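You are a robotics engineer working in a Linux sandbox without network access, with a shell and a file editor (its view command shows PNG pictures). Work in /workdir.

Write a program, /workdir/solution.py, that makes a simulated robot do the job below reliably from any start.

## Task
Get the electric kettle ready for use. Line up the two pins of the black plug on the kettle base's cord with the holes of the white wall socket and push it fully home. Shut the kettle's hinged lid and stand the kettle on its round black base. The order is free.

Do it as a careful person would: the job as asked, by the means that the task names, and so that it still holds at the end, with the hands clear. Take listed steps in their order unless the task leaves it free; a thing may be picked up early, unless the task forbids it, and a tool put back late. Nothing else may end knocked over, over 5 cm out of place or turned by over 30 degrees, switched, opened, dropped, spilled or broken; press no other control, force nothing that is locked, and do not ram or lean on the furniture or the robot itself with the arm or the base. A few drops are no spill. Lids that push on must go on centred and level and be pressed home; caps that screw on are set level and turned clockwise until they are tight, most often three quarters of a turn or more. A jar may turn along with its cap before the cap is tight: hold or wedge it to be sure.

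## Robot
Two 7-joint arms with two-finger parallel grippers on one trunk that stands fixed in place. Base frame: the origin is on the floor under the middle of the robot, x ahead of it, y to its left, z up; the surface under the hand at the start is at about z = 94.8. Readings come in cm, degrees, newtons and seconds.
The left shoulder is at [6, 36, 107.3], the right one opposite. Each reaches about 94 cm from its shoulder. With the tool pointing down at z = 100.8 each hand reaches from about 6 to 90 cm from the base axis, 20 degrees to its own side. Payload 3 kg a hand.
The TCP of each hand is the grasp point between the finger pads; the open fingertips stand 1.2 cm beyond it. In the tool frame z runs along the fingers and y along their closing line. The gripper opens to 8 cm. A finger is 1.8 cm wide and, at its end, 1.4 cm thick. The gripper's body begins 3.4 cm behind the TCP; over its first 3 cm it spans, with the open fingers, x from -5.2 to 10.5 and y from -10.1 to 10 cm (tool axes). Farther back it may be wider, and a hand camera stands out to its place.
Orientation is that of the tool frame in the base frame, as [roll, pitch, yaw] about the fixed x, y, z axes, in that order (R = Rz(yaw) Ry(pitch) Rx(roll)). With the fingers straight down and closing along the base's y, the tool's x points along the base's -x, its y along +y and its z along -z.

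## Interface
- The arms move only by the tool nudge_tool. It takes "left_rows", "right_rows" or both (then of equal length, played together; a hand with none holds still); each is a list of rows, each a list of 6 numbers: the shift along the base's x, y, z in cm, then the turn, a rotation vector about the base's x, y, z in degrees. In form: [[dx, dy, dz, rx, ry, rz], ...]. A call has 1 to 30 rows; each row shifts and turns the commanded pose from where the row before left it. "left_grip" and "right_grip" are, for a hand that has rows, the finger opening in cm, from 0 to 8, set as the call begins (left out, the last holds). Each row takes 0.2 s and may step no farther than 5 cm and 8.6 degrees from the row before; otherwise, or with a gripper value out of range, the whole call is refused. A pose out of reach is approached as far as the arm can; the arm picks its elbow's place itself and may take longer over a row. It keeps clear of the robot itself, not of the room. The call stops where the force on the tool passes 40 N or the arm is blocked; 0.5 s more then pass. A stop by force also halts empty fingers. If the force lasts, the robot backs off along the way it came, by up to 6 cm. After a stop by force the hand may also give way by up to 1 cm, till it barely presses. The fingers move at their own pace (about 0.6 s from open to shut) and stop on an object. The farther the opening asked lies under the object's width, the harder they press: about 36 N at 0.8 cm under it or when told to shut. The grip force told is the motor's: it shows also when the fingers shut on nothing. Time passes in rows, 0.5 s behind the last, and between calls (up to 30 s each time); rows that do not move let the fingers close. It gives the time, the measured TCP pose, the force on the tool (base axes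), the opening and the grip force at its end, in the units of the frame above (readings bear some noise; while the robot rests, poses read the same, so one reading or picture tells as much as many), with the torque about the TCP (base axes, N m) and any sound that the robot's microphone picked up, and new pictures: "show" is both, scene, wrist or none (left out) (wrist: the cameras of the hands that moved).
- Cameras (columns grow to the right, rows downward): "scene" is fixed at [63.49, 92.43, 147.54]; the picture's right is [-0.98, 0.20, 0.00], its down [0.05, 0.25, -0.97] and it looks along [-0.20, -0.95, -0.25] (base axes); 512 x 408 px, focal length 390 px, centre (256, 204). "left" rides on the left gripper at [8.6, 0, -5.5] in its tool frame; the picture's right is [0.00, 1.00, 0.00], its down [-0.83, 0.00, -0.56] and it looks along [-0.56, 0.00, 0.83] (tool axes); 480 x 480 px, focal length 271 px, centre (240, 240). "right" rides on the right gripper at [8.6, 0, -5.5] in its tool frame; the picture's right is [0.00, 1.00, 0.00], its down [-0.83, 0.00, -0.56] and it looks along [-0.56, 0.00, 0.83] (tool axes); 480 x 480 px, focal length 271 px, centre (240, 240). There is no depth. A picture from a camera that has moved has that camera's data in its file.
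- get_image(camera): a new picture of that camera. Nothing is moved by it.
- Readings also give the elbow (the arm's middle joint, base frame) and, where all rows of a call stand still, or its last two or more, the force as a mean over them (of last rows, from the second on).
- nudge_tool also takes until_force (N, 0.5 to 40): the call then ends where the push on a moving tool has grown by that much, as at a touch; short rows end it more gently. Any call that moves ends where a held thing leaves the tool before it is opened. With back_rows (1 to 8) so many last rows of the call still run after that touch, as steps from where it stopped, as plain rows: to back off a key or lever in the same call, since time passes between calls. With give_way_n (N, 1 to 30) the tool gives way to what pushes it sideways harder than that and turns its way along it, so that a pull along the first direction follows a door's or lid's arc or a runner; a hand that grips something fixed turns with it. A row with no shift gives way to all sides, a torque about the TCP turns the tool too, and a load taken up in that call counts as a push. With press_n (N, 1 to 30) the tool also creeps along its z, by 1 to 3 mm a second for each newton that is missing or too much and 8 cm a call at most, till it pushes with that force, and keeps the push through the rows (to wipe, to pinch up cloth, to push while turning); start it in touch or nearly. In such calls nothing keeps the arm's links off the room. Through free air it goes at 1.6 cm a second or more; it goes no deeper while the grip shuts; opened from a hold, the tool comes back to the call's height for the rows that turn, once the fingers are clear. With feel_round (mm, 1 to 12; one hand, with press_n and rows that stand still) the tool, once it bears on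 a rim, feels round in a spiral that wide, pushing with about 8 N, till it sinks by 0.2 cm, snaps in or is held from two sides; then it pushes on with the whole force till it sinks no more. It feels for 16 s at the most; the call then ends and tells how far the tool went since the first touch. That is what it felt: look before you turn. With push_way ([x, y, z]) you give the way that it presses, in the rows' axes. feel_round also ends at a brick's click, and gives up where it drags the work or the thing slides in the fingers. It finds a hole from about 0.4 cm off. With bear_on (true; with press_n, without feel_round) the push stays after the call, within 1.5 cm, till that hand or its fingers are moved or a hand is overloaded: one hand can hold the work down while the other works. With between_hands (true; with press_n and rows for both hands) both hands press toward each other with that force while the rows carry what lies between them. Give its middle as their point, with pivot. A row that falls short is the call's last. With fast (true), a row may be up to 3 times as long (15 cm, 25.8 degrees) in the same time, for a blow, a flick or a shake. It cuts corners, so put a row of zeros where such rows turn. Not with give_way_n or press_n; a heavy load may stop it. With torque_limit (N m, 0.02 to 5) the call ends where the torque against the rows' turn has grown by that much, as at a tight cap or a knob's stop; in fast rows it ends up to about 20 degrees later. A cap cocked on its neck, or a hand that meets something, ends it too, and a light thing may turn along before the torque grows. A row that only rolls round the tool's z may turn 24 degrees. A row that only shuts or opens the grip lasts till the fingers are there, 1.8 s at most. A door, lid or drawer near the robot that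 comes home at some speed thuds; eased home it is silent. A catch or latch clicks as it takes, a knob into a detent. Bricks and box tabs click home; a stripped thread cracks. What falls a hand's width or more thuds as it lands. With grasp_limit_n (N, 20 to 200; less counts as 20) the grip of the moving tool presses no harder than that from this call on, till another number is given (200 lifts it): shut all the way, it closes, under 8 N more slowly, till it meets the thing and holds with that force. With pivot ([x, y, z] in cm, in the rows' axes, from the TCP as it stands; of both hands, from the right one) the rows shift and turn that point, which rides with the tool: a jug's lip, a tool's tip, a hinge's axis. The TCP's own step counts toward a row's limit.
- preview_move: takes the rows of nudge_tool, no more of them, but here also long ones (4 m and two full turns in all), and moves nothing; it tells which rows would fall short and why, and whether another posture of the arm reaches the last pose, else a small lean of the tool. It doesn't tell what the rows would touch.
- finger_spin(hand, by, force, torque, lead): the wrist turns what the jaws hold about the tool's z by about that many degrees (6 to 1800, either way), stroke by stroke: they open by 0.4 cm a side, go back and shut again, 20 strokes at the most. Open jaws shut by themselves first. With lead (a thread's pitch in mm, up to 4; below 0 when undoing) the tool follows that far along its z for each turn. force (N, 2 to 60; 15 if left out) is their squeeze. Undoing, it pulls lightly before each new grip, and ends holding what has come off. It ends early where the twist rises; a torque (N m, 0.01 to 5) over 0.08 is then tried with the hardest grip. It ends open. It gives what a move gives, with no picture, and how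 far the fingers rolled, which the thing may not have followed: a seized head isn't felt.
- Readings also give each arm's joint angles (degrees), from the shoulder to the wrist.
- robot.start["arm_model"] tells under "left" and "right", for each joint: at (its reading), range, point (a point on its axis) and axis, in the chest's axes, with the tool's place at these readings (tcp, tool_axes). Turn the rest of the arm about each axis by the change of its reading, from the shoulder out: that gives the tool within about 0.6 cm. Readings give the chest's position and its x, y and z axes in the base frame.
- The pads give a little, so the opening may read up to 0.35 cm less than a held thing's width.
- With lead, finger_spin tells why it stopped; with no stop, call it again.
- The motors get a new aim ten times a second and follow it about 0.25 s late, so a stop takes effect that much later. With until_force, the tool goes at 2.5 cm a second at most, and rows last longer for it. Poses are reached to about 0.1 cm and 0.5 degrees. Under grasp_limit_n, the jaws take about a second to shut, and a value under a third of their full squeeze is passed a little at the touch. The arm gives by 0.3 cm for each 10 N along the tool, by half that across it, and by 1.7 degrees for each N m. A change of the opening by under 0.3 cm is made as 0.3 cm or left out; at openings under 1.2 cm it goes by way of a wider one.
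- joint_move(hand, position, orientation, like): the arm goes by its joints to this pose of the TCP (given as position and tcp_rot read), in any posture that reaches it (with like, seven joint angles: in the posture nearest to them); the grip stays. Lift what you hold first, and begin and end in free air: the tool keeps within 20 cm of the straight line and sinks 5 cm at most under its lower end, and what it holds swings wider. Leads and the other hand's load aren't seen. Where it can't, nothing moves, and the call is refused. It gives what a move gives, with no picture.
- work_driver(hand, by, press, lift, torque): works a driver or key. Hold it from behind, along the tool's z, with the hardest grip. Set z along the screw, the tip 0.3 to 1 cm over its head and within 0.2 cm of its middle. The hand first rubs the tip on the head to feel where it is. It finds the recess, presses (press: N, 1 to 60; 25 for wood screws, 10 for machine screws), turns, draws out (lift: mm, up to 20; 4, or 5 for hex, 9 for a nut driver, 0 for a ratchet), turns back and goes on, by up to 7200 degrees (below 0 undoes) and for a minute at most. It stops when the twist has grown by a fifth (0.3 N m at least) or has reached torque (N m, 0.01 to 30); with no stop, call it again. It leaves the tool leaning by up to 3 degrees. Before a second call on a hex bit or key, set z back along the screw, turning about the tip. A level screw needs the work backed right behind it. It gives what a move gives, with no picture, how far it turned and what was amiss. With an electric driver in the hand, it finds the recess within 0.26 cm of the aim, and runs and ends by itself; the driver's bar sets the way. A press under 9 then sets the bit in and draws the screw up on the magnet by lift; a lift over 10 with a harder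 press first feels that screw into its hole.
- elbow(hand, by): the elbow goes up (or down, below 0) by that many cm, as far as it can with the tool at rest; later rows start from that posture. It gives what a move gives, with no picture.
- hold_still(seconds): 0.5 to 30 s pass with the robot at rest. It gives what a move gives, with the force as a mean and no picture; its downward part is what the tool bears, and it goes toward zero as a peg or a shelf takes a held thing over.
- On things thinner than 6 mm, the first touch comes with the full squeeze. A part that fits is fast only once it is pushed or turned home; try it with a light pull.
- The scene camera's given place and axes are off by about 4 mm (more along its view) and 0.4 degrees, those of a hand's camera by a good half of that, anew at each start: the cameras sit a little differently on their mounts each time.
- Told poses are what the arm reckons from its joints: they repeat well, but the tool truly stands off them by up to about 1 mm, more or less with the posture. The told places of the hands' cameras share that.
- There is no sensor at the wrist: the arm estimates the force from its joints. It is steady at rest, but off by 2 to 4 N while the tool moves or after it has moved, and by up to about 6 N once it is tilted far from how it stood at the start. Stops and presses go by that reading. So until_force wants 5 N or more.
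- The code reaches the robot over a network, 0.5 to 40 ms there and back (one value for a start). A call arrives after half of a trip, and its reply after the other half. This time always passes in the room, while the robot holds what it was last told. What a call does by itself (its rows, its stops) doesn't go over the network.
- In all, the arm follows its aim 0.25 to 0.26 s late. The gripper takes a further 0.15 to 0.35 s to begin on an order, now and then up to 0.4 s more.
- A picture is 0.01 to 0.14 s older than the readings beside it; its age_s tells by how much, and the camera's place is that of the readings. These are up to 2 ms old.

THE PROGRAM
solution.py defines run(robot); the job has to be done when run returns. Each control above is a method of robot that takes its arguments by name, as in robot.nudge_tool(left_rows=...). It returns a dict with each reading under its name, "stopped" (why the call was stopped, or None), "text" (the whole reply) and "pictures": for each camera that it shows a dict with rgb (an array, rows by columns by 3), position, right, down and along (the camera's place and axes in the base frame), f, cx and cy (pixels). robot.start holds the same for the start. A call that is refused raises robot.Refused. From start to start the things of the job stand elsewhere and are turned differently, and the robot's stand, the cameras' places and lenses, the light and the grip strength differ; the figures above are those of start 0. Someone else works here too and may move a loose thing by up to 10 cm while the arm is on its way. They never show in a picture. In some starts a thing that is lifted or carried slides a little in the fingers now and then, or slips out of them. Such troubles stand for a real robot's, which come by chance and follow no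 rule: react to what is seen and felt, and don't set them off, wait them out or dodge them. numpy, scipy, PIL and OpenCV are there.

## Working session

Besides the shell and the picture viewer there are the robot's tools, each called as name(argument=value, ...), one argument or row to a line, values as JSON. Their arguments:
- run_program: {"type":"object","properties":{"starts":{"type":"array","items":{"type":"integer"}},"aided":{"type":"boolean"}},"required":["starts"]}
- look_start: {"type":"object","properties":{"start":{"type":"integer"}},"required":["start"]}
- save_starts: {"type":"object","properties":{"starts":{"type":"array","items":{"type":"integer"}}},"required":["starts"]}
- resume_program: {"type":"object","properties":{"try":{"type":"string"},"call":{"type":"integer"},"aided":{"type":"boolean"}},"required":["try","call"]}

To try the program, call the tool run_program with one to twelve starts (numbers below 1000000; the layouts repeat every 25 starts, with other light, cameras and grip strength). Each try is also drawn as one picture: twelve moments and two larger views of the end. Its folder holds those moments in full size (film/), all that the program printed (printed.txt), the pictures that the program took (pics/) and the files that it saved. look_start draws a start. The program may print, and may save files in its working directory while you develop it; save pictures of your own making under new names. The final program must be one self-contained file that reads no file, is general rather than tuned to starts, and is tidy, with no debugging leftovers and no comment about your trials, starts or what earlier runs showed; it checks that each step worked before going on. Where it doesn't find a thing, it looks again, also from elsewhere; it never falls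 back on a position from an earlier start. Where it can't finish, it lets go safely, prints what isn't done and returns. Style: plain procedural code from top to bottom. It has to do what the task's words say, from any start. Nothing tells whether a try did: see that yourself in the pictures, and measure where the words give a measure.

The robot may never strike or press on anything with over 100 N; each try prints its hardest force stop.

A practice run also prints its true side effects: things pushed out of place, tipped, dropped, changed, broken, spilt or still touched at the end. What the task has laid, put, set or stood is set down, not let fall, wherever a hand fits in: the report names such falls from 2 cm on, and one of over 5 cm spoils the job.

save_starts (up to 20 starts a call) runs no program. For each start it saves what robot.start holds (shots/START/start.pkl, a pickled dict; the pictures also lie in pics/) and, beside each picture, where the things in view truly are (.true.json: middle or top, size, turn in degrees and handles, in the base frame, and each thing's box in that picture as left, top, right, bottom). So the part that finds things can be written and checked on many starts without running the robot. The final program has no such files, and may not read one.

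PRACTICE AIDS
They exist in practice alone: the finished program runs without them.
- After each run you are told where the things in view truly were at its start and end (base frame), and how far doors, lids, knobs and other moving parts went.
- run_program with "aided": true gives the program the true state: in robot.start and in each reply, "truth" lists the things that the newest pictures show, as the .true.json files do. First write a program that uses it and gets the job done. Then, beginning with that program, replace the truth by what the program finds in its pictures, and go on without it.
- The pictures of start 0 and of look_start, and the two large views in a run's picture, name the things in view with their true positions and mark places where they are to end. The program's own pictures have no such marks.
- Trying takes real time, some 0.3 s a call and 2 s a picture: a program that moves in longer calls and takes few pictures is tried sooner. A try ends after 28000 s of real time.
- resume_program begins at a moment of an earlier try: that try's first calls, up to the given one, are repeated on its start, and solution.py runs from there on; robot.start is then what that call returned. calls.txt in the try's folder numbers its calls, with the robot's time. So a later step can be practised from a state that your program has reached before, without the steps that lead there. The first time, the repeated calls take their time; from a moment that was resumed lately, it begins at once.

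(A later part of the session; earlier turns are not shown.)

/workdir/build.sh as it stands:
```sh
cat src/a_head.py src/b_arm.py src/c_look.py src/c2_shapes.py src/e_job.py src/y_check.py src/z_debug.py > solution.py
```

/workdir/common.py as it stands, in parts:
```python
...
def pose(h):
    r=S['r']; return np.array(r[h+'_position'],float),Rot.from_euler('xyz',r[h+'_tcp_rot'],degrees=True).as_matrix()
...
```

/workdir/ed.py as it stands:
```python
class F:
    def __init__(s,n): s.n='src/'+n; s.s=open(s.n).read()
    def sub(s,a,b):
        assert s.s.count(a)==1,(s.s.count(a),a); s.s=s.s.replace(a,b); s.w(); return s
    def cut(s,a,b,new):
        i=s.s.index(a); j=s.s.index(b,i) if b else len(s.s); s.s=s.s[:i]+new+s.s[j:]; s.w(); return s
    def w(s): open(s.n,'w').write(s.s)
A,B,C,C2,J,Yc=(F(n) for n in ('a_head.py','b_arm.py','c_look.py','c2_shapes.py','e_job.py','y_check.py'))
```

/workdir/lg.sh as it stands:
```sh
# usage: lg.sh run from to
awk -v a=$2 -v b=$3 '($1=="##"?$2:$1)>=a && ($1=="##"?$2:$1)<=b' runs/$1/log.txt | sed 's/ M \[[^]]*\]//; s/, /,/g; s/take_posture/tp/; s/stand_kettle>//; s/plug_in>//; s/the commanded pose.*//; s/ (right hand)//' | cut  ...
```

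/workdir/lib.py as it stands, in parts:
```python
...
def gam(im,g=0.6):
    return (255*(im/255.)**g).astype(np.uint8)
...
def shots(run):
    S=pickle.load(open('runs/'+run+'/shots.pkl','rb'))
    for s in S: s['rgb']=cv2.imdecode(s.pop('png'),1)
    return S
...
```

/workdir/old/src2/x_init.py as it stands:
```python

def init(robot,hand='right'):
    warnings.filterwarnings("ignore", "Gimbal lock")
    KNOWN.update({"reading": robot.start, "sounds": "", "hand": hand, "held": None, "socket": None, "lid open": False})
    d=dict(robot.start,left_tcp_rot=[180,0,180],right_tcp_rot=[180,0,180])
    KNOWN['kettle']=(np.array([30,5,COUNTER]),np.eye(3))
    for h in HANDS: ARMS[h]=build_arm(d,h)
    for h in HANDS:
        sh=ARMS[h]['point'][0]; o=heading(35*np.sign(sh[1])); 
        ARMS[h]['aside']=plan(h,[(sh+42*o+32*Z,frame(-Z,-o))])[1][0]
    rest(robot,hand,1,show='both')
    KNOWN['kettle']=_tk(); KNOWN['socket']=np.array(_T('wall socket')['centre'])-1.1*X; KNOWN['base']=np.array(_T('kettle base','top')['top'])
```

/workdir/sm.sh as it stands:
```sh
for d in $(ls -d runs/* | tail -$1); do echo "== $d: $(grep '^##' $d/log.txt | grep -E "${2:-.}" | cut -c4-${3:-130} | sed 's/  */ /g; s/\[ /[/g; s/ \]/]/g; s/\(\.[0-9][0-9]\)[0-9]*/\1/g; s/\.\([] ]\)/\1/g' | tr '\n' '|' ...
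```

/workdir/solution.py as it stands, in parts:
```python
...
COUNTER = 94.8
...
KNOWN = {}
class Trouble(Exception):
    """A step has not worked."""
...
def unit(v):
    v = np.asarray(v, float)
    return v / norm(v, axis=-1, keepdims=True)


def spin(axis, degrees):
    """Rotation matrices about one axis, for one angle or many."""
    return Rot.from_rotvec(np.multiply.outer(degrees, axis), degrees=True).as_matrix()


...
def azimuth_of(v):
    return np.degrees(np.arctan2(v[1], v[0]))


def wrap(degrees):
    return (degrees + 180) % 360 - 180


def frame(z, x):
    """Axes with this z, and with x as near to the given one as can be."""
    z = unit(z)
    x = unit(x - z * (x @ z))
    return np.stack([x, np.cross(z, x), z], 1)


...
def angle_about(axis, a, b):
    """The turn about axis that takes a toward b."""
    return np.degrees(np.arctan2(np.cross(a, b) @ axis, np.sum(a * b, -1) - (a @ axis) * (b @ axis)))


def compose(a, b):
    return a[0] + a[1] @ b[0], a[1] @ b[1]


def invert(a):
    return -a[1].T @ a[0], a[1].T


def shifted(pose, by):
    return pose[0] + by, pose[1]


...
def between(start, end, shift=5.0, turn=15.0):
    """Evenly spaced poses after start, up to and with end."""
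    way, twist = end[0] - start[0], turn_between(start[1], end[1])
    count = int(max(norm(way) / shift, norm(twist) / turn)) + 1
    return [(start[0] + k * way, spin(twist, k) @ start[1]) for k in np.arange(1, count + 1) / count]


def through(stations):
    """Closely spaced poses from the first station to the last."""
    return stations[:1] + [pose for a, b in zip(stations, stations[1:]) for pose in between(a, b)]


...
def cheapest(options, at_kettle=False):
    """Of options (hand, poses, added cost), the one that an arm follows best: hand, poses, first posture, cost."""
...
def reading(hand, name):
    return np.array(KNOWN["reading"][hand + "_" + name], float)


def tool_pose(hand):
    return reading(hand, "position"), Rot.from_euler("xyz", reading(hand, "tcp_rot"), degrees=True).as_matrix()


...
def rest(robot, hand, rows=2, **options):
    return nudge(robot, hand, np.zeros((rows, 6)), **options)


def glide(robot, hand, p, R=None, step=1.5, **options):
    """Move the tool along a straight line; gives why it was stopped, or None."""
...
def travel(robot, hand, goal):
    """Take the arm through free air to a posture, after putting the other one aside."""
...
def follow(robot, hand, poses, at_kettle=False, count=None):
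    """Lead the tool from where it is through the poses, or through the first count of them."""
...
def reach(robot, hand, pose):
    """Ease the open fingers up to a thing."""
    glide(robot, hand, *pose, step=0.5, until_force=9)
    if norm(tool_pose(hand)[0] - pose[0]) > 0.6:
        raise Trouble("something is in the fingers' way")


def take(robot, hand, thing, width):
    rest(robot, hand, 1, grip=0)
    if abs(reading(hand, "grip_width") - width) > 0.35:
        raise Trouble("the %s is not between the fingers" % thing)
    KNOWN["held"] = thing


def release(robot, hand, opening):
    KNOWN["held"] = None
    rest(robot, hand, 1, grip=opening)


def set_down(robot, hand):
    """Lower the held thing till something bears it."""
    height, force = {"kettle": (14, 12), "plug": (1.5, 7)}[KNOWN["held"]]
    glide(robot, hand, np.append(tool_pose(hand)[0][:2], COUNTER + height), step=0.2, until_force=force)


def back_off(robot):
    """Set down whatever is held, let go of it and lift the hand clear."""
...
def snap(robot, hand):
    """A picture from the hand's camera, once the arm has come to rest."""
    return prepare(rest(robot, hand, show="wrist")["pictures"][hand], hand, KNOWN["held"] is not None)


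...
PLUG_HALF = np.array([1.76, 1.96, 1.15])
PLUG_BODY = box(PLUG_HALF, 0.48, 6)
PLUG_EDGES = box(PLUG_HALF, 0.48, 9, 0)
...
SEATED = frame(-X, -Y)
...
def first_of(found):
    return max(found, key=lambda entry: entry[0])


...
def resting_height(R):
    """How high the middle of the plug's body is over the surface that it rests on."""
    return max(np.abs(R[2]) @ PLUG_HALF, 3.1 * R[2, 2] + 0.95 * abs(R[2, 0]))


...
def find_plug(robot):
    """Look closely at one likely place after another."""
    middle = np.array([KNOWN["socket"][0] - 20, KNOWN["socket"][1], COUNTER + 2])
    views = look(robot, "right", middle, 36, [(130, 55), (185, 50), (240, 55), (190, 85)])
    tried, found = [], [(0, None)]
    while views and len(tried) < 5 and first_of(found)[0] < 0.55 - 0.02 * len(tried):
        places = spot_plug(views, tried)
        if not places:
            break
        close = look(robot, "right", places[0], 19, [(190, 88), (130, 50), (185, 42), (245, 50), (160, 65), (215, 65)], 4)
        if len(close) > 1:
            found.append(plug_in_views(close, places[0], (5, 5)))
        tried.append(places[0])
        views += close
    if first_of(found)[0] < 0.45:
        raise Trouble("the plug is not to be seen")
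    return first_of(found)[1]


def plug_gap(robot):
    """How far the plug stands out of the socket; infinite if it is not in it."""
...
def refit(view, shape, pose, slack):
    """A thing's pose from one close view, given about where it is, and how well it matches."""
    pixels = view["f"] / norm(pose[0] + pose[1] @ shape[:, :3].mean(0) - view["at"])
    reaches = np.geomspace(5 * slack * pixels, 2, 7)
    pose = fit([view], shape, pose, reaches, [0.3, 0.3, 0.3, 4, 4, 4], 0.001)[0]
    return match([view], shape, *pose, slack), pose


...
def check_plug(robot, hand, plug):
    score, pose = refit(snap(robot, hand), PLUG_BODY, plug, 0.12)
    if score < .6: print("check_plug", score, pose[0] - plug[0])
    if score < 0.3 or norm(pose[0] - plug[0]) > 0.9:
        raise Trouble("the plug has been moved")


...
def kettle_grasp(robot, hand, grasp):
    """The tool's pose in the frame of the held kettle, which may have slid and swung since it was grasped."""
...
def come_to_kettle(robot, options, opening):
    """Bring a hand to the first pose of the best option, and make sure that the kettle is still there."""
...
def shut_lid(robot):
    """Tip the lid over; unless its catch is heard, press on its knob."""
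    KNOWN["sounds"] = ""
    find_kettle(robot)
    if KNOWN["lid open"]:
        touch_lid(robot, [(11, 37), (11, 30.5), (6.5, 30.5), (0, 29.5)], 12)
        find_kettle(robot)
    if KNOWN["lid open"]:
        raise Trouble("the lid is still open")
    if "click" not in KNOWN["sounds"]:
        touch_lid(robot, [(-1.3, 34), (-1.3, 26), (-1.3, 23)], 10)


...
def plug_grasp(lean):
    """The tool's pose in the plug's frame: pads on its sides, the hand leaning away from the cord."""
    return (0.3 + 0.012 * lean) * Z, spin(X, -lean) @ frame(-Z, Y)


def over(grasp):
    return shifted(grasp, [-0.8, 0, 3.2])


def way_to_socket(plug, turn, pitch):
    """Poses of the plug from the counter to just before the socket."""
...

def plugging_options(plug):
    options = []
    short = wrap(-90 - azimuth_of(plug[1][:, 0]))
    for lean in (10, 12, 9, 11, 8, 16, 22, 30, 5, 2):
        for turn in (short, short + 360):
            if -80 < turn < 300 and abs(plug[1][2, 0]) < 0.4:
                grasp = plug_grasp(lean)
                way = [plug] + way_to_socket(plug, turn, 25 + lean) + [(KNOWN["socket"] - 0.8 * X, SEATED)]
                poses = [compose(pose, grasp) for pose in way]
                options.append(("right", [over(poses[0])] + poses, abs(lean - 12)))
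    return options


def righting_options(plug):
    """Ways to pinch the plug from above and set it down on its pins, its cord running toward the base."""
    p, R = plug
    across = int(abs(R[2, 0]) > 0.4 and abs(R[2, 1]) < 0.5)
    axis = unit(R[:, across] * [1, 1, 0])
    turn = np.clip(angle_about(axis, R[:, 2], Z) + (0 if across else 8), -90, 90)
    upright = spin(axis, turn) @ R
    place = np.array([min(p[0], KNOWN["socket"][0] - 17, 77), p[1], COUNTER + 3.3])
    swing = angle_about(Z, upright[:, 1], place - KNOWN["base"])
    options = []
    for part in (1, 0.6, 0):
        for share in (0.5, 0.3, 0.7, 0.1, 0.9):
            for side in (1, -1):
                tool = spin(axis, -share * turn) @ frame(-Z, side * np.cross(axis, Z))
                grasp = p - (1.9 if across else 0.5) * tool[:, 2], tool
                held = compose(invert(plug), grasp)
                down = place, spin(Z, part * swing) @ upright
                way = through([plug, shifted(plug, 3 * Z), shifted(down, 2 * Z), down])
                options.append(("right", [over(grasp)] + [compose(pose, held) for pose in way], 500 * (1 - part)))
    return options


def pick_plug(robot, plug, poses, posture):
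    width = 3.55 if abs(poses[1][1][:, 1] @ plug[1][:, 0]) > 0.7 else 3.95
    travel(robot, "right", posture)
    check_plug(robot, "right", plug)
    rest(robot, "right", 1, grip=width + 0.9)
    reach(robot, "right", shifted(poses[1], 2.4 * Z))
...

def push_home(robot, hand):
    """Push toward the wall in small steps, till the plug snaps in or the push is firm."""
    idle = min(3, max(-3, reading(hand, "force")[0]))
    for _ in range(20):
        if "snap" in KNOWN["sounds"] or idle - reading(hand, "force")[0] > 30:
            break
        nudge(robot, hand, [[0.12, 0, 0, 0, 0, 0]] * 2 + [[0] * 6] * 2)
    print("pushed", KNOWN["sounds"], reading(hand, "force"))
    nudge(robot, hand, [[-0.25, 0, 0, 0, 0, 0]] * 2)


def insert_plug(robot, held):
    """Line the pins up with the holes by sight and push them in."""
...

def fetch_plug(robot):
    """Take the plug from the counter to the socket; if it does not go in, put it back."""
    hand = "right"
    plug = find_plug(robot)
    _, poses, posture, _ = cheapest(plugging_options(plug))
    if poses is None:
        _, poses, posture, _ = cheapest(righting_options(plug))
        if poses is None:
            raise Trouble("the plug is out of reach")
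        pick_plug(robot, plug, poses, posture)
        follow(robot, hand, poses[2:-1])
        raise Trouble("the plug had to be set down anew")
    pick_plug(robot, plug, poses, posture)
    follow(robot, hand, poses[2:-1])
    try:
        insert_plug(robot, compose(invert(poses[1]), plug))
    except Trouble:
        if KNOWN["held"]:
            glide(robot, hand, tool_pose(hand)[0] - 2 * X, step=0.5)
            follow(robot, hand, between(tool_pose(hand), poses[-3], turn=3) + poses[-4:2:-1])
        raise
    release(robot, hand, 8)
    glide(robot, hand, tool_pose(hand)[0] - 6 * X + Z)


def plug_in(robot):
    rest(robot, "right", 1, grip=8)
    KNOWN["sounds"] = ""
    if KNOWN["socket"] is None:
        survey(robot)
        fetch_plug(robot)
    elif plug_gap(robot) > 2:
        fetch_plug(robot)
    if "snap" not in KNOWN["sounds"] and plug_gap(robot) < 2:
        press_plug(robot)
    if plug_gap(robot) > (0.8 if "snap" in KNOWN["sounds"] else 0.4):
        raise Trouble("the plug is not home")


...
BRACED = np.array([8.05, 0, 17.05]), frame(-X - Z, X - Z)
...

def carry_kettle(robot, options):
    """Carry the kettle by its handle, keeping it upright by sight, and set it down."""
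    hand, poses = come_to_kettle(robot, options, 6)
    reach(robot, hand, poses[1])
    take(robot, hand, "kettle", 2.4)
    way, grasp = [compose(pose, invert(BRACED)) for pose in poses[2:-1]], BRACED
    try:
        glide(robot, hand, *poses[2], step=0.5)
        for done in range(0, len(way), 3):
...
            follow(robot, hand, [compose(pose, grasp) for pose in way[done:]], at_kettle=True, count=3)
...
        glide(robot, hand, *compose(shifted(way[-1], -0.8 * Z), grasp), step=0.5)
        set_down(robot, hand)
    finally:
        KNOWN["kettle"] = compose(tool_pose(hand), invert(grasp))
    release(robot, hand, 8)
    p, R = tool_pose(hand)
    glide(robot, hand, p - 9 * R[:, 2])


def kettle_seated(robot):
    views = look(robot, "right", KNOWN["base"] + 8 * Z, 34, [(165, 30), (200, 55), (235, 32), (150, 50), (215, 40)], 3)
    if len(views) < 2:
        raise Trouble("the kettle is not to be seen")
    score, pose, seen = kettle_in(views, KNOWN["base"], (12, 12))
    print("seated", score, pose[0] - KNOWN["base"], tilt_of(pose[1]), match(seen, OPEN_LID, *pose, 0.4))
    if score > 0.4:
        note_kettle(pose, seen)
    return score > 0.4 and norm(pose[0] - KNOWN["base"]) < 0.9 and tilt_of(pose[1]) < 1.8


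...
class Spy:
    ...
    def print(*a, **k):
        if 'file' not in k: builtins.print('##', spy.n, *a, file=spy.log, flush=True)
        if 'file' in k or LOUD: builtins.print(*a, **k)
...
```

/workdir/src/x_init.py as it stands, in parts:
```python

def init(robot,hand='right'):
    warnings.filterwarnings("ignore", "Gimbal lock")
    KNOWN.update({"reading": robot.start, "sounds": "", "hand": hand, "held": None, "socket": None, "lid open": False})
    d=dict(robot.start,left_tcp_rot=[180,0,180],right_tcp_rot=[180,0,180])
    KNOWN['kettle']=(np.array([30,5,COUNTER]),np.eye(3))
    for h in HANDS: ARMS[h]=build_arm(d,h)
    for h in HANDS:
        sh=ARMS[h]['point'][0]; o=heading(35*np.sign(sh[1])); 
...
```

```bash
cd /workdir && python - <<'E'
from ed import *
C2.sub('first_of(found)[0] < 0.55 - 0.02 * len(tried)','first_of(found)[0] < 0.65').sub('if first_of(found)[0] < 0.45:','if first_of(found)[0] < 0.57:').sub('places[0], (5, 5))','places[0], (4.5, 4.5))')
J.cut('def plugging_options','def push_home','''def plugging_options(plug):
    """Ways to take the plug by its sides and bring it into the socket."""
    options = []
    short = wrap(-90 - azimuth_of(plug[1][:, 0]))
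    for lean in (10, 12, 9, 11, 8, 16, 22, 30, 5, 2):
        for turn in (short, short + 360):
            if -80 < turn < 300 and abs(plug[1][2, 0]) < 0.3:
                grasp = plug_grasp(lean)
                way = [plug] + way_to_socket(plug, turn, 25 + lean) + [(KNOWN["socket"] - 0.8 * X, SEATED)]
                poses = [compose(pose, grasp) for pose in way]
                options.append(("right", [over(poses[0])] + poses, abs(lean - 12)))
    return options


def leaning_options(plug):
    """The same for a plug that leans over: it is pinched askew, stood on its pins, and then taken squarely."""
    p, R = plug
    yaw, pitch, roll = Rot.from_matrix(R).as_euler("ZXY", degrees=True)
    if abs(roll) > 70 or abs(pitch) > 60:
        return []
    askew = p, R @ spin(Y, np.clip(roll, -22, 22) - roll)
    pinch = compose(askew, shifted(plug_grasp(min(20, 10 + pitch)), 0.15 * Z))
    tips = np.append((p - 3.1 * R[:, 2])[:2], COUNTER)
    raised = spin(Z, yaw) @ spin(Y, roll - np.clip(roll, -42, 42))
    place = tips + np.append(3.1 * raised[:2, 2], resting_height(raised))
    first = [over(pinch), pinch, shifted(compose((place, raised), compose(invert(plug), pinch)), 0.8 * Z)]
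    options = plugging_options((tips + 3.1 * Z, spin(Z, yaw)))
    return [(hand, first + poses[1:], added) for hand, poses, added in options]


def toppled_options(plug):
    """Ways to pinch a plug that lies on its side or its back, and to turn it toward standing on its pins."""
    p, R = plug
    across = int(abs(R[2, 0]) > abs(R[2, 1]) + 0.2)
    axis = unit(R[:, across] * [1, 1, 0])
    turn = np.clip(angle_about(axis, R[:, 2], Z), -80, 80)
    down = np.append(p[:2], COUNTER + 3.6), spin(axis, turn) @ R
    options = []
    for share in (0.5, 0.3, 0.7, 0.2, 0.8):
        for side in (1, -1):
            tool = spin(axis, -share * turn) @ frame(-Z, side * np.cross(axis, Z))
            grasp = p - (1.9 if across else 0.5) * tool[:, 2], tool
            held = compose(invert(plug), grasp)
            way = through([plug, shifted(plug, 2 * Z), down])
            options.append(("right", [over(grasp)] + [compose(pose, held) for pose in way], 0))
    return options


def pick_plug(robot, plug, poses, posture):
    hand = "right"
    width = 2 * np.abs(poses[1][1][:, 1] @ plug[1]) @ (PLUG_HALF - 0.3) + 0.6
    travel(robot, hand, posture)
    check_plug(robot, hand, plug)
    rest(robot, hand, 1, grip=width + 0.9)
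    above = shifted(poses[1], 1.2 * (Z - poses[1][1][:, 2]))
    reach(robot, hand, above)
    try:
        reach(robot, hand, poses[1])
    except Trouble:
        glide(robot, hand, *above)
        rest(robot, hand, 1, grip=width + 0.3)
        reach(robot, hand, poses[1])
    take(robot, hand, "plug", width)


def regrip_plug(robot, raised, square):
    """Stand the plug on its pins and turn the loosened fingers round it, which keep it from falling over."""
    hand = "right"
    glide(robot, hand, *raised, step=0.4)
    glide(robot, hand, *shifted(raised, -0.8 * Z), step=0.2, until_force=7)
    snap(robot, hand)
    release(robot, hand, max(4.3, reading(hand, "grip_width") + 0.4))
    glide(robot, hand, *square, step=0.3)
    snap(robot, hand)
    take(robot, hand, "plug", 2 * PLUG_HALF[0])


def grasp_plug(robot):
    """Get the plug squarely between the fingers; gives the tool's poses from there into the socket."""
    for _ in range(3):
        plug = find_plug(robot)
        _, poses, posture, _ = cheapest(plugging_options(plug))
        if poses:
            pick_plug(robot, plug, poses, posture)
            return poses[2:]
        _, poses, posture, _ = cheapest(leaning_options(plug))
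        if poses:
            pick_plug(robot, plug, poses, posture)
            regrip_plug(robot, *poses[2:4])
            return poses[4:]
        _, poses, posture, _ = cheapest(toppled_options(plug))
        if not poses:
            break
        pick_plug(robot, plug, poses, posture)
        follow(robot, "right", poses[2:])
        back_off(robot)
    raise Trouble("the plug cannot be grasped as it lies")


''')
J.cut('def fetch_plug','    release(robot, hand, 8)\n    glide(robot, hand, tool_pose(hand)[0] - 6','''def fetch_plug(robot):
    """Take the plug from the counter to the socket; if it does not go in, take it back."""
    hand = "right"
    poses = grasp_plug(robot)
    follow(robot, hand, poses[:-1])
    try:
        insert_plug(robot, compose(invert(poses[-1]), (KNOWN["socket"] - 0.8 * X, SEATED)))
    except Trouble:
        if KNOWN["held"]:
            glide(robot, hand, tool_pose(hand)[0] - 2 * X, step=0.5)
            follow(robot, hand, between(tool_pose(hand), poses[-3], turn=3) + poses[-4:0:-1])
        raise
''')
J.cut('def carry_kettle','def kettle_seated','''def lead_kettle(robot, hand, way):
    """Lead the held kettle along the way, upright by sight; where it catches, go back and pass higher up."""
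    done, catches = 0, 0
    while done < len(way):
        if done % 3 == 0 or catches:
            grasp = kettle_grasp(robot, hand, BRACED)
        before, load = tool_pose(hand), reading(hand, "force")
        follow(robot, hand, [compose(pose, grasp) for pose in way[done:done + 8]], at_kettle=True, count=1)
        if done and norm(reading(hand, "force") - load) > 7 and reading(hand, "force")[2] > -6:
            print("CAUGHT", load, reading(hand, "force"))
            glide(robot, hand, *before, step=0.5)
            way, catches = [shifted(pose, 1.5 * Z) for pose in way], catches + 1
            glide(robot, hand, *compose(way[done - 1], kettle_grasp(robot, hand, BRACED)), step=0.5)
            if catches > 3:
                raise Trouble("something is in the kettle's way")
        else:
            done += 1


def carry_kettle(robot, options):
    """Carry the kettle by its handle and set it down."""
    hand, poses = come_to_kettle(robot, options, 6)
    reach(robot, hand, poses[1])
    take(robot, hand, "kettle", 2.4)
    way = [compose(pose, invert(BRACED)) for pose in poses[2:-1]]
    try:
        glide(robot, hand, *poses[2], step=0.5)
        lead_kettle(robot, hand, way)
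        glide(robot, hand, *compose(shifted(way[-1], -0.8 * Z), kettle_grasp(robot, hand, BRACED)), step=0.5)
        set_down(robot, hand)
    finally:
        KNOWN["kettle"] = compose(tool_pose(hand), invert(BRACED))
    release(robot, hand, 8)
    p, R = tool_pose(hand)
    glide(robot, hand, p - 9 * R[:, 2])


''')
E
sh build.sh; cat src/x_init.py >> solution.py; cat >> solution.py <<'E'

def MAIN(robot):
    init(robot); fetch_plug(robot); print(plug_gap(robot))
E
sh lg.sh 010_start19 36 47 100; head -3 runs/013_start19/calls.txt | cut -c1-200
```

```text
36 73.8 plug_in r [54.57,-4.78,128.3] [22,18,-12,81,67,118,90] F [-3.2,-2.3,-0.4] w 7.99   plug[78.0
37 76.0 find_plug>survey>look>travel>tp r [57.44,-7.2,119.11] [24,12,-5,86,28,95,70] F [-1.7,1.4,2.4
38 77.6 find_plug>survey>look>travel>tp r [63.13,-9.08,121.29] [31,7,-3,92,-10,72,50] F [-2.6,3.2,-0
39 78.5 find_plug>survey>look>snap r [63.12,-9.1,121.26] [31,7,-3,92,-10,72,50] F [-2.7,3.0,-0.1] w 
40 80.8 find_plug>survey>look>travel>tp r [67.53,-19.26,124.88] [18,11,-8,81,18,83,28] F [-1.6,2.8,0
41 81.7 find_plug>survey>look>snap r [67.54,-19.24,124.89] [18,11,-8,81,17,83,28] F [-1.6,3.0,0.2] w
42 83.8 find_plug>survey>look>travel>tp r [66.42,-31.17,119.78] [12,7,-21,98,43,81,-5] F [-2.7,4.2,0
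43 84.8 find_plug>survey>look>snap r [66.49,-31.14,119.81] [12,7,-21,98,43,81,-5] F [-2.2,4.3,0.6] w
44 87.5 find_plug>survey>look>travel>tp r [72.27,-26.76,123.56] [17,13,-21,86,43,75,49] F [-0.9,2.0,
45 89.5 find_plug>survey>look>travel>tp r [76.41,-20.53,127.83] [25,19,-25,74,43,70,102] F [-1.5,1.6
46 90.4 find_plug>survey>look>snap r [76.4,-20.56,127.84] [25,19,-25,75,43,70,102] F [-1.6,1.7,1.5] 
## 46 E socket 0.96 [0.2 0.1 0.2]
## 46 E base 0.79 [ 0.3 -0.  -0.1]
## 46 E spot [16. 38. 42.]
## 46 HELPED spot_plug
47 96.5 find_plug>look>travel>tp r [76.31,-31.96,107.34] [16,24,-24,93,50,63,82] F [-0.8,3.1,2.0] w 
1 2.9 s joint_move
2 3.9 s joint_move
3 5.9 s joint_move
```

resume_program(
  try="010_start19",
  call=46,
  aided=true,
)

```text
start 19: the program ran to its end; ended at 138 s after 28 calls; force stops 0; side effects: scale is still touched; picture: runs/016_start19/film.png
truly, at the start (base frame, cm): kettle plug middle [78.0, -28.1, 96.8], turned 43.0 degrees; wall socket middle [100.2, -26.5, 103.6], turned -90.0 degrees; kettle lid middle [35.0, 12.3, 120.4], turned to 81.8 degrees (shut 0.0, open 82.0); kettle middle [36.0, 10.3, 104.6], turned 115.0 degrees; kettle base top [85.1, -10.6, 96.5], turned -94.0 degrees; kettle switch middle [43.7, 16.6, 97.0], turned to 0.0 degrees (shut 0.0, open 14.0)
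truly, at the end (base frame, cm): kettle plug middle [78.0, -28.1, 96.8], turned 43.0 degrees; wall socket middle [100.2, -26.5, 103.6], turned -90.0 degrees; kettle middle [36.0, 10.3, 104.6], turned 115.0 degrees; kettle base cord middle [86.6, -24.9, 95.9]; kitchen scale middle [85.0, -40.0, 95.7], turned -90.0 degrees; dish cloth middle [63.2, -32.2, 94.9], its own corners [[52.8, -21.3, 95.1], [52.2, -42.0, 94.9], [73.1, -42.7, 94.9], [73.6, -22.0, 94.9]], 100% lying open; kitchen scale tare button middle [76.4, -45.5, 96.7], slid to -0.0 (shut 0.0, open 0.2); kettle base middle [85.1, -10.6, 95.9], turned -94.0 degrees; breaded croquette middle [61.5, -8.0, 96.2]; breaded croquette middle [62.4, -2.6, 96.2]; teacup middle [107.0, -32.0, 113.1], turned -40.0 degrees; steel pan middle [61.5, 0.0, 96.8], turned -90.0 degrees; teacup middle [107.0, -19.5, 113.1], turned -50.0 degrees; breaded croquette middle [61.6, 2.7, 96.2]; teacup middle [107.0, -7.0, 113.1], turned -60.0 degrees; funnel middle [90.0, 8.0, 101.0], turned -90.0 degrees
truly, parts that move: kettle lid turns from 0 (shut) to 82 (open) degrees: 81.8 at the start, -0 to 81.8 on the way, -0 at the end; kettle switch turns from 0 (shut) to 14 (open) degrees: 0 at the start, 0 to 0 on the way, 0 at the end; kitchen scale tare button slides from 0 (shut) to 2 (open) mm: -0 at the start, -0 to -0 on the way, -0 at the end
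CRASH
```

```bash
cd /workdir && sh sm.sh 1 . 200; r=$(ls runs | tail -1); grep -E 'pick_plug|regrip' runs/$r/log.txt | sed 's/.*grasp_plug>//; s/ \[[-0-9, ]*\] F/ F/; s/ M \[[^]]*\]//; s/ttle.*//; s/, /,/g' | cut -c1-170 | head -24
```

```text
== runs/016_start19: 19 plug total [0.95 0.71] up [0.8 0.23 0.55]|19 E plug 0.95 [-0.2 -0.7 -0.4] [20 -53 10] 58|22 check_plug 0.40 [0.19 -0.24 -0.05]|28 Traceback (most recent call last):|
pick_plug>travel>take_posture r [78.49,-29.64,105.2] F [-2.6,-0.1,1.6] w 7.99   plug[78.0,-28.1,96.8]/43.0/58 
pick_plug>travel>take_posture r [76.99,-29.15,101.17] F [-1.3,1.9,1.9] w 7.99   plug[78.0,-28.1,96.8]/43.0/58 
pick_plug>check_plug>snap r [76.99,-29.1,101.16] F [-1.0,1.7,1.9] w 7.99   plug[78.0,-28.1,96.8]/43.0/58 
pick_plug r [76.99,-29.1,101.16] F [-1.1,1.7,1.9] w 4.88   plug[78.0,-28.1,96.8]/43.0/58 
pick_plug>reach>glide r [77.43,-29.42,100.34] F [-2.2,2.5,1.9] w 4.88   plug[78.0,-28.1,96.8]/43.0/58 
pick_plug>reach>glide r [77.61,-29.32,99.2] F [-1.9,2.6,2.4] w 4.88  stopped in row 5 (right hand): the force on the tool changed by as much as was asked; the  plug[78.0,
pick_plug>glide r [77.4,-29.37,100.22] F [-1.1,2.8,-0.4] w 4.88   plug[78.0,-28.1,96.8]/43.0/58 
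pick_plug r [77.4,-29.36,100.23] F [-1.0,2.8,-0.3] w 4.29   plug[78.0,-28.1,96.8]/43.0/58 
pick_plug>reach>glide r [77.73,-29.23,99.08] F [0.0,2.1,1.2] w 4.29  stopped in row 5 (right hand): the force on the tool changed by as much as was asked; the  plug[78.0,
  File "solution.py",line 952,in pick_plug
    pick_plug(robot,plug,poses,posture)
  File "solution.py",line 956,in pick_plug
```

```bash
cd /workdir && ls runs/016_start19/film | tail -4; sh lg.sh 016_start19 24 28 0 >/dev/null; grep -E '^2[4578] ' runs/016_start19/log.txt | sed 's/.* F/F/' | cut -c1-60; python - <<'E'
from lib import *
S=[s for s in shots('016_start19')]
a=[gam(s['rgb']) for s in S if s['n']==22]+[gam(s['rgb']) for s in S if s['n']<20][-4:-3]
f=cv2.imread('runs/016_start19/film.png')[:,:,::-1]; print(f.shape)
h=f.shape[0]; b=f[int(h*.6):]; b=cv2.resize(b,(960,int(b.shape[0]*960/b.shape[1])))
cv2.imwrite('v/a.png',np.vstack([np.hstack(a),b])[:,:,::-1])
E
```

```text
08_128s.png
09_136s.png
10_136s.png
11_138s.png
F [-2.2, 2.5, 1.9] M [-0.34, -0.28, -0.04] w 4.88   plug[78.
F [-1.9, 2.6, 2.4] M [-0.38, -0.23, -0.26] w 4.88  stopped i
F [-1.0, 2.8, -0.3] M [-0.26, -0.24, -0.29] w 4.29   plug[78
F [0.0, 2.1, 1.2] M [-0.28, -0.08, -0.05] w 4.29  stopped in
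(1000, 1280, 3)cut: invalid decreasing range
Try 'cut --help' for more information.
```

View /workdir/v/a.png

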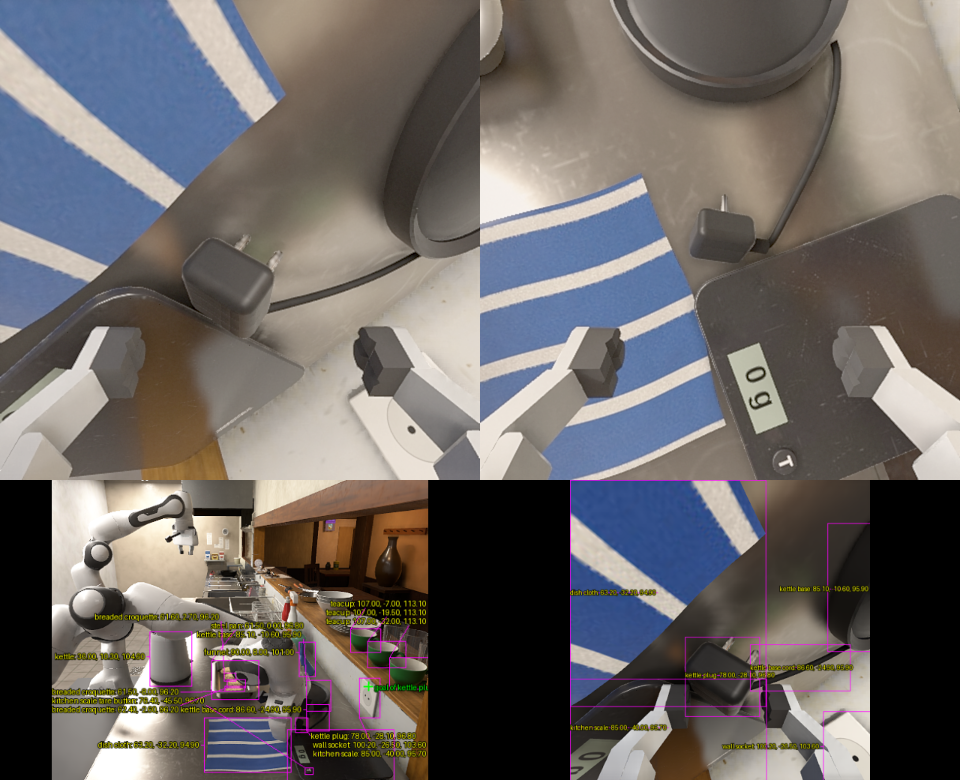

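```bash
cd /workdir && python - <<'E'
from ed import *
J.sub('''    down = np.append(p[:2], COUNTER + 3.6), spin(axis, turn) @ R
''','''    away = (p - 7 * R[:, 2] - KNOWN["base"])[:2]
    down = np.append(KNOWN["base"][:2] + max(13.5, norm(away)) * unit(away), COUNTER + 3.6), spin(axis, turn) @ R
''')
J.sub('lies on its side or its back, and to turn it toward standing on its pins.','lies over, and to set it down a little aside with its pins turned downward.')
J.cut('def grasp_plug','def push_home','''def grasp_plug(robot):
    """Get the plug squarely between the fingers; gives the tool's poses from there into the socket."""
    hemmed_in = False
    for _ in range(4):
        plug = find_plug(robot)
        _, poses, posture, _ = cheapest(plugging_options(plug))
        if poses:
            pick_plug(robot, plug, poses, posture)
            return poses[2:]
        _, poses, posture, _ = cheapest([] if hemmed_in else leaning_options(plug))
        hemmed_in = bool(poses)
        if poses:
            with contextlib.suppress(Trouble):
                pick_plug(robot, plug, poses, posture)
                regrip_plug(robot, *poses[2:4])
                return poses[4:]
        else:
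            _, poses, posture, _ = cheapest(toppled_options(plug))
            if not poses:
                break
            pick_plug(robot, plug, poses, posture)
            follow(robot, "right", poses[2:])
        back_off(robot)
    raise Trouble("the plug cannot be grasped as it lies")


''')
C2.sub('''    middle = np.array([KNOWN["socket"][0] - 20''','''    rest(robot, "right", 1, grip=8)
    middle = np.array([KNOWN["socket"][0] - 20''')
J.sub('''    rest(robot, "right", 1, grip=8)
    KNOWN["sounds"] = ""
    if KNOWN["socket"]''','''    KNOWN["sounds"] = ""
    if KNOWN["socket"]''')
C2.sub('refit(snap(robot, hand), PLUG_BODY, plug, 0.12)','refit(snap(robot, hand), PLUG_EDGES, plug, 0.1)').sub('if score < 0.3 or norm(pose[0] - plug[0]) > 0.9','if score < 0.35 or norm(pose[0] - plug[0]) > 0.9')
E
cat > rs.sh <<'E'
sh build.sh; cat src/x_init.py >> solution.py; printf '\ndef MAIN(robot):\n    init(robot); %s\n' "$1" >> solution.py
E
cat > pl.sh <<'E'
r=${2:-$(ls runs | tail -1)}; grep -E "$1" runs/$r/log.txt | grep -v -e travel -e '^##' | sed 's/ [0-9.]* [a-z_>A-Z]*grasp_plug>/ /; s/ \[[-0-9, ]*\] F/ F/; s/ M \[[^]]*\]//; s/ttle.*//; s/, /,/g; s/(right hand).*plug/plug/' | cut -c1-150
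E
sh rs.sh "fetch_plug(robot); print(plug_gap(robot))"
```

```text
(no output)
```

resume_program(
  try="010_start19",
  call=46,
  aided=true,
)

```text
start 19: the program ran to its end; ended at 193 s after 56 calls; force stops 0; side effects: kettle base plug is still touched; picture: runs/017_start19/film.png
truly, at the start (base frame, cm): kettle plug middle [78.0, -28.1, 96.8], turned 43.0 degrees; wall socket middle [100.2, -26.5, 103.6], turned -90.0 degrees; kettle lid middle [35.0, 12.3, 120.4], turned to 81.8 degrees (shut 0.0, open 82.0); kettle middle [36.0, 10.3, 104.6], turned 115.0 degrees; kettle base top [85.1, -10.6, 96.5], turned -94.0 degrees; kettle switch middle [43.7, 16.6, 97.0], turned to 0.0 degrees (shut 0.0, open 14.0)
truly, at the end (base frame, cm): kettle plug middle [77.9, -28.1, 96.8], turned 55.0 degrees; wall socket middle [100.2, -26.5, 103.6], turned -90.0 degrees; kettle middle [36.0, 10.3, 104.6], turned 115.0 degrees; kettle base top [85.1, -10.6, 96.5], turned -94.0 degrees; kettle base cord middle [86.7, -24.9, 96.2]; kitchen scale middle [85.0, -40.1, 95.7], turned -89.0 degrees; dish cloth middle [63.2, -32.2, 94.9], its own corners [[52.8, -21.3, 95.1], [52.2, -42.0, 94.9], [73.1, -42.7, 94.9], [73.6, -22.0, 94.9]], 100% lying open; kitchen scale tare button middle [76.5, -45.8, 96.7], slid to -0.0 (shut 0.0, open 0.2); kettle base middle [85.1, -10.6, 95.9], turned -94.0 degrees; teacup middle [107.0, -32.0, 113.1], turned -40.0 degrees; steel pan middle [61.5, 0.0, 96.8], turned -90.0 degrees; teacup middle [107.0, -19.5, 113.1], turned -50.0 degrees; breaded croquette middle [61.6, 2.7, 96.2]; teacup middle [107.0, -7.0, 113.1], turned -60.0 degrees; funnel middle [90.0, 8.0, 101.0], turned -90.0 degrees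; breaded croquette middle [60.7, 8.0, 96.2]
truly, parts that move: kettle lid turns from 0 (shut) to 82 (open) degrees: 81.8 at the start, -0 to 81.8 on the way, -0 at the end; kettle switch turns from 0 (shut) to 14 (open) degrees: 0 at the start, 0 to 0 on the way, 0 at the end; kitchen scale tare button slides from 0 (shut) to 2 (open) mm: -0 at the start, -0 to -0 on the way, -0 at the end
CRASH
```

```bash
cd /workdir && sh sm.sh 1 . 200; sh pl.sh 'reach|take |regrip' | tail -16
```

```text
== runs/017_start19: 20 plug total [0.94 0.73] up [0.8 0.23 0.55]|20 E plug 0.94 [-0.2 -0.7 -0.5] [21 -53 10] 58|49 plug total [0.98 0.74] up [0.81 0.21 0.55]|49 E plug 0.98 [-0.2 -0.7 -0.4] [20 -53 10] 58|56 Traceback (most recent call last):|
25 pick_plug>reach>glide r [77.44,-29.38,100.16] F [-2.0,2.9,0.8] w 4.88   plug[78.0,-28.1,96.8]/43.0/58 
26 pick_plug>reach>glide r [77.62,-29.24,99.19] F [-1.0,0.3,0.4] w 4.88  stopped in row 4 plug[78.0,-28.1,96.8]/43.0/58 
29 pick_plug>reach>glide r [77.71,-29.26,99.05] F [-2.4,1.8,2.1] w 4.29  stopped in row 4 plug[78.0,-28.1,96.8]/43.0/58 
54 pick_plug>reach>glide r [76.76,-30.7,100.85] F [-2.3,4.0,0.1] w 5.51   plug[78.0,-28.1,96.8]/43.0/58 
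55 pick_plug>reach>glide r [77.07,-29.94,98.6] F [-0.3,2.3,1.2] w 5.51   plug[78.0,-28.1,96.8]/43.0/58 
56 pick_plug>take r [77.1,-29.98,98.64] F [-1.4,1.3,-0.1] w 3.96   plug[77.9,-28.1,96.8]/55.0/62 
```

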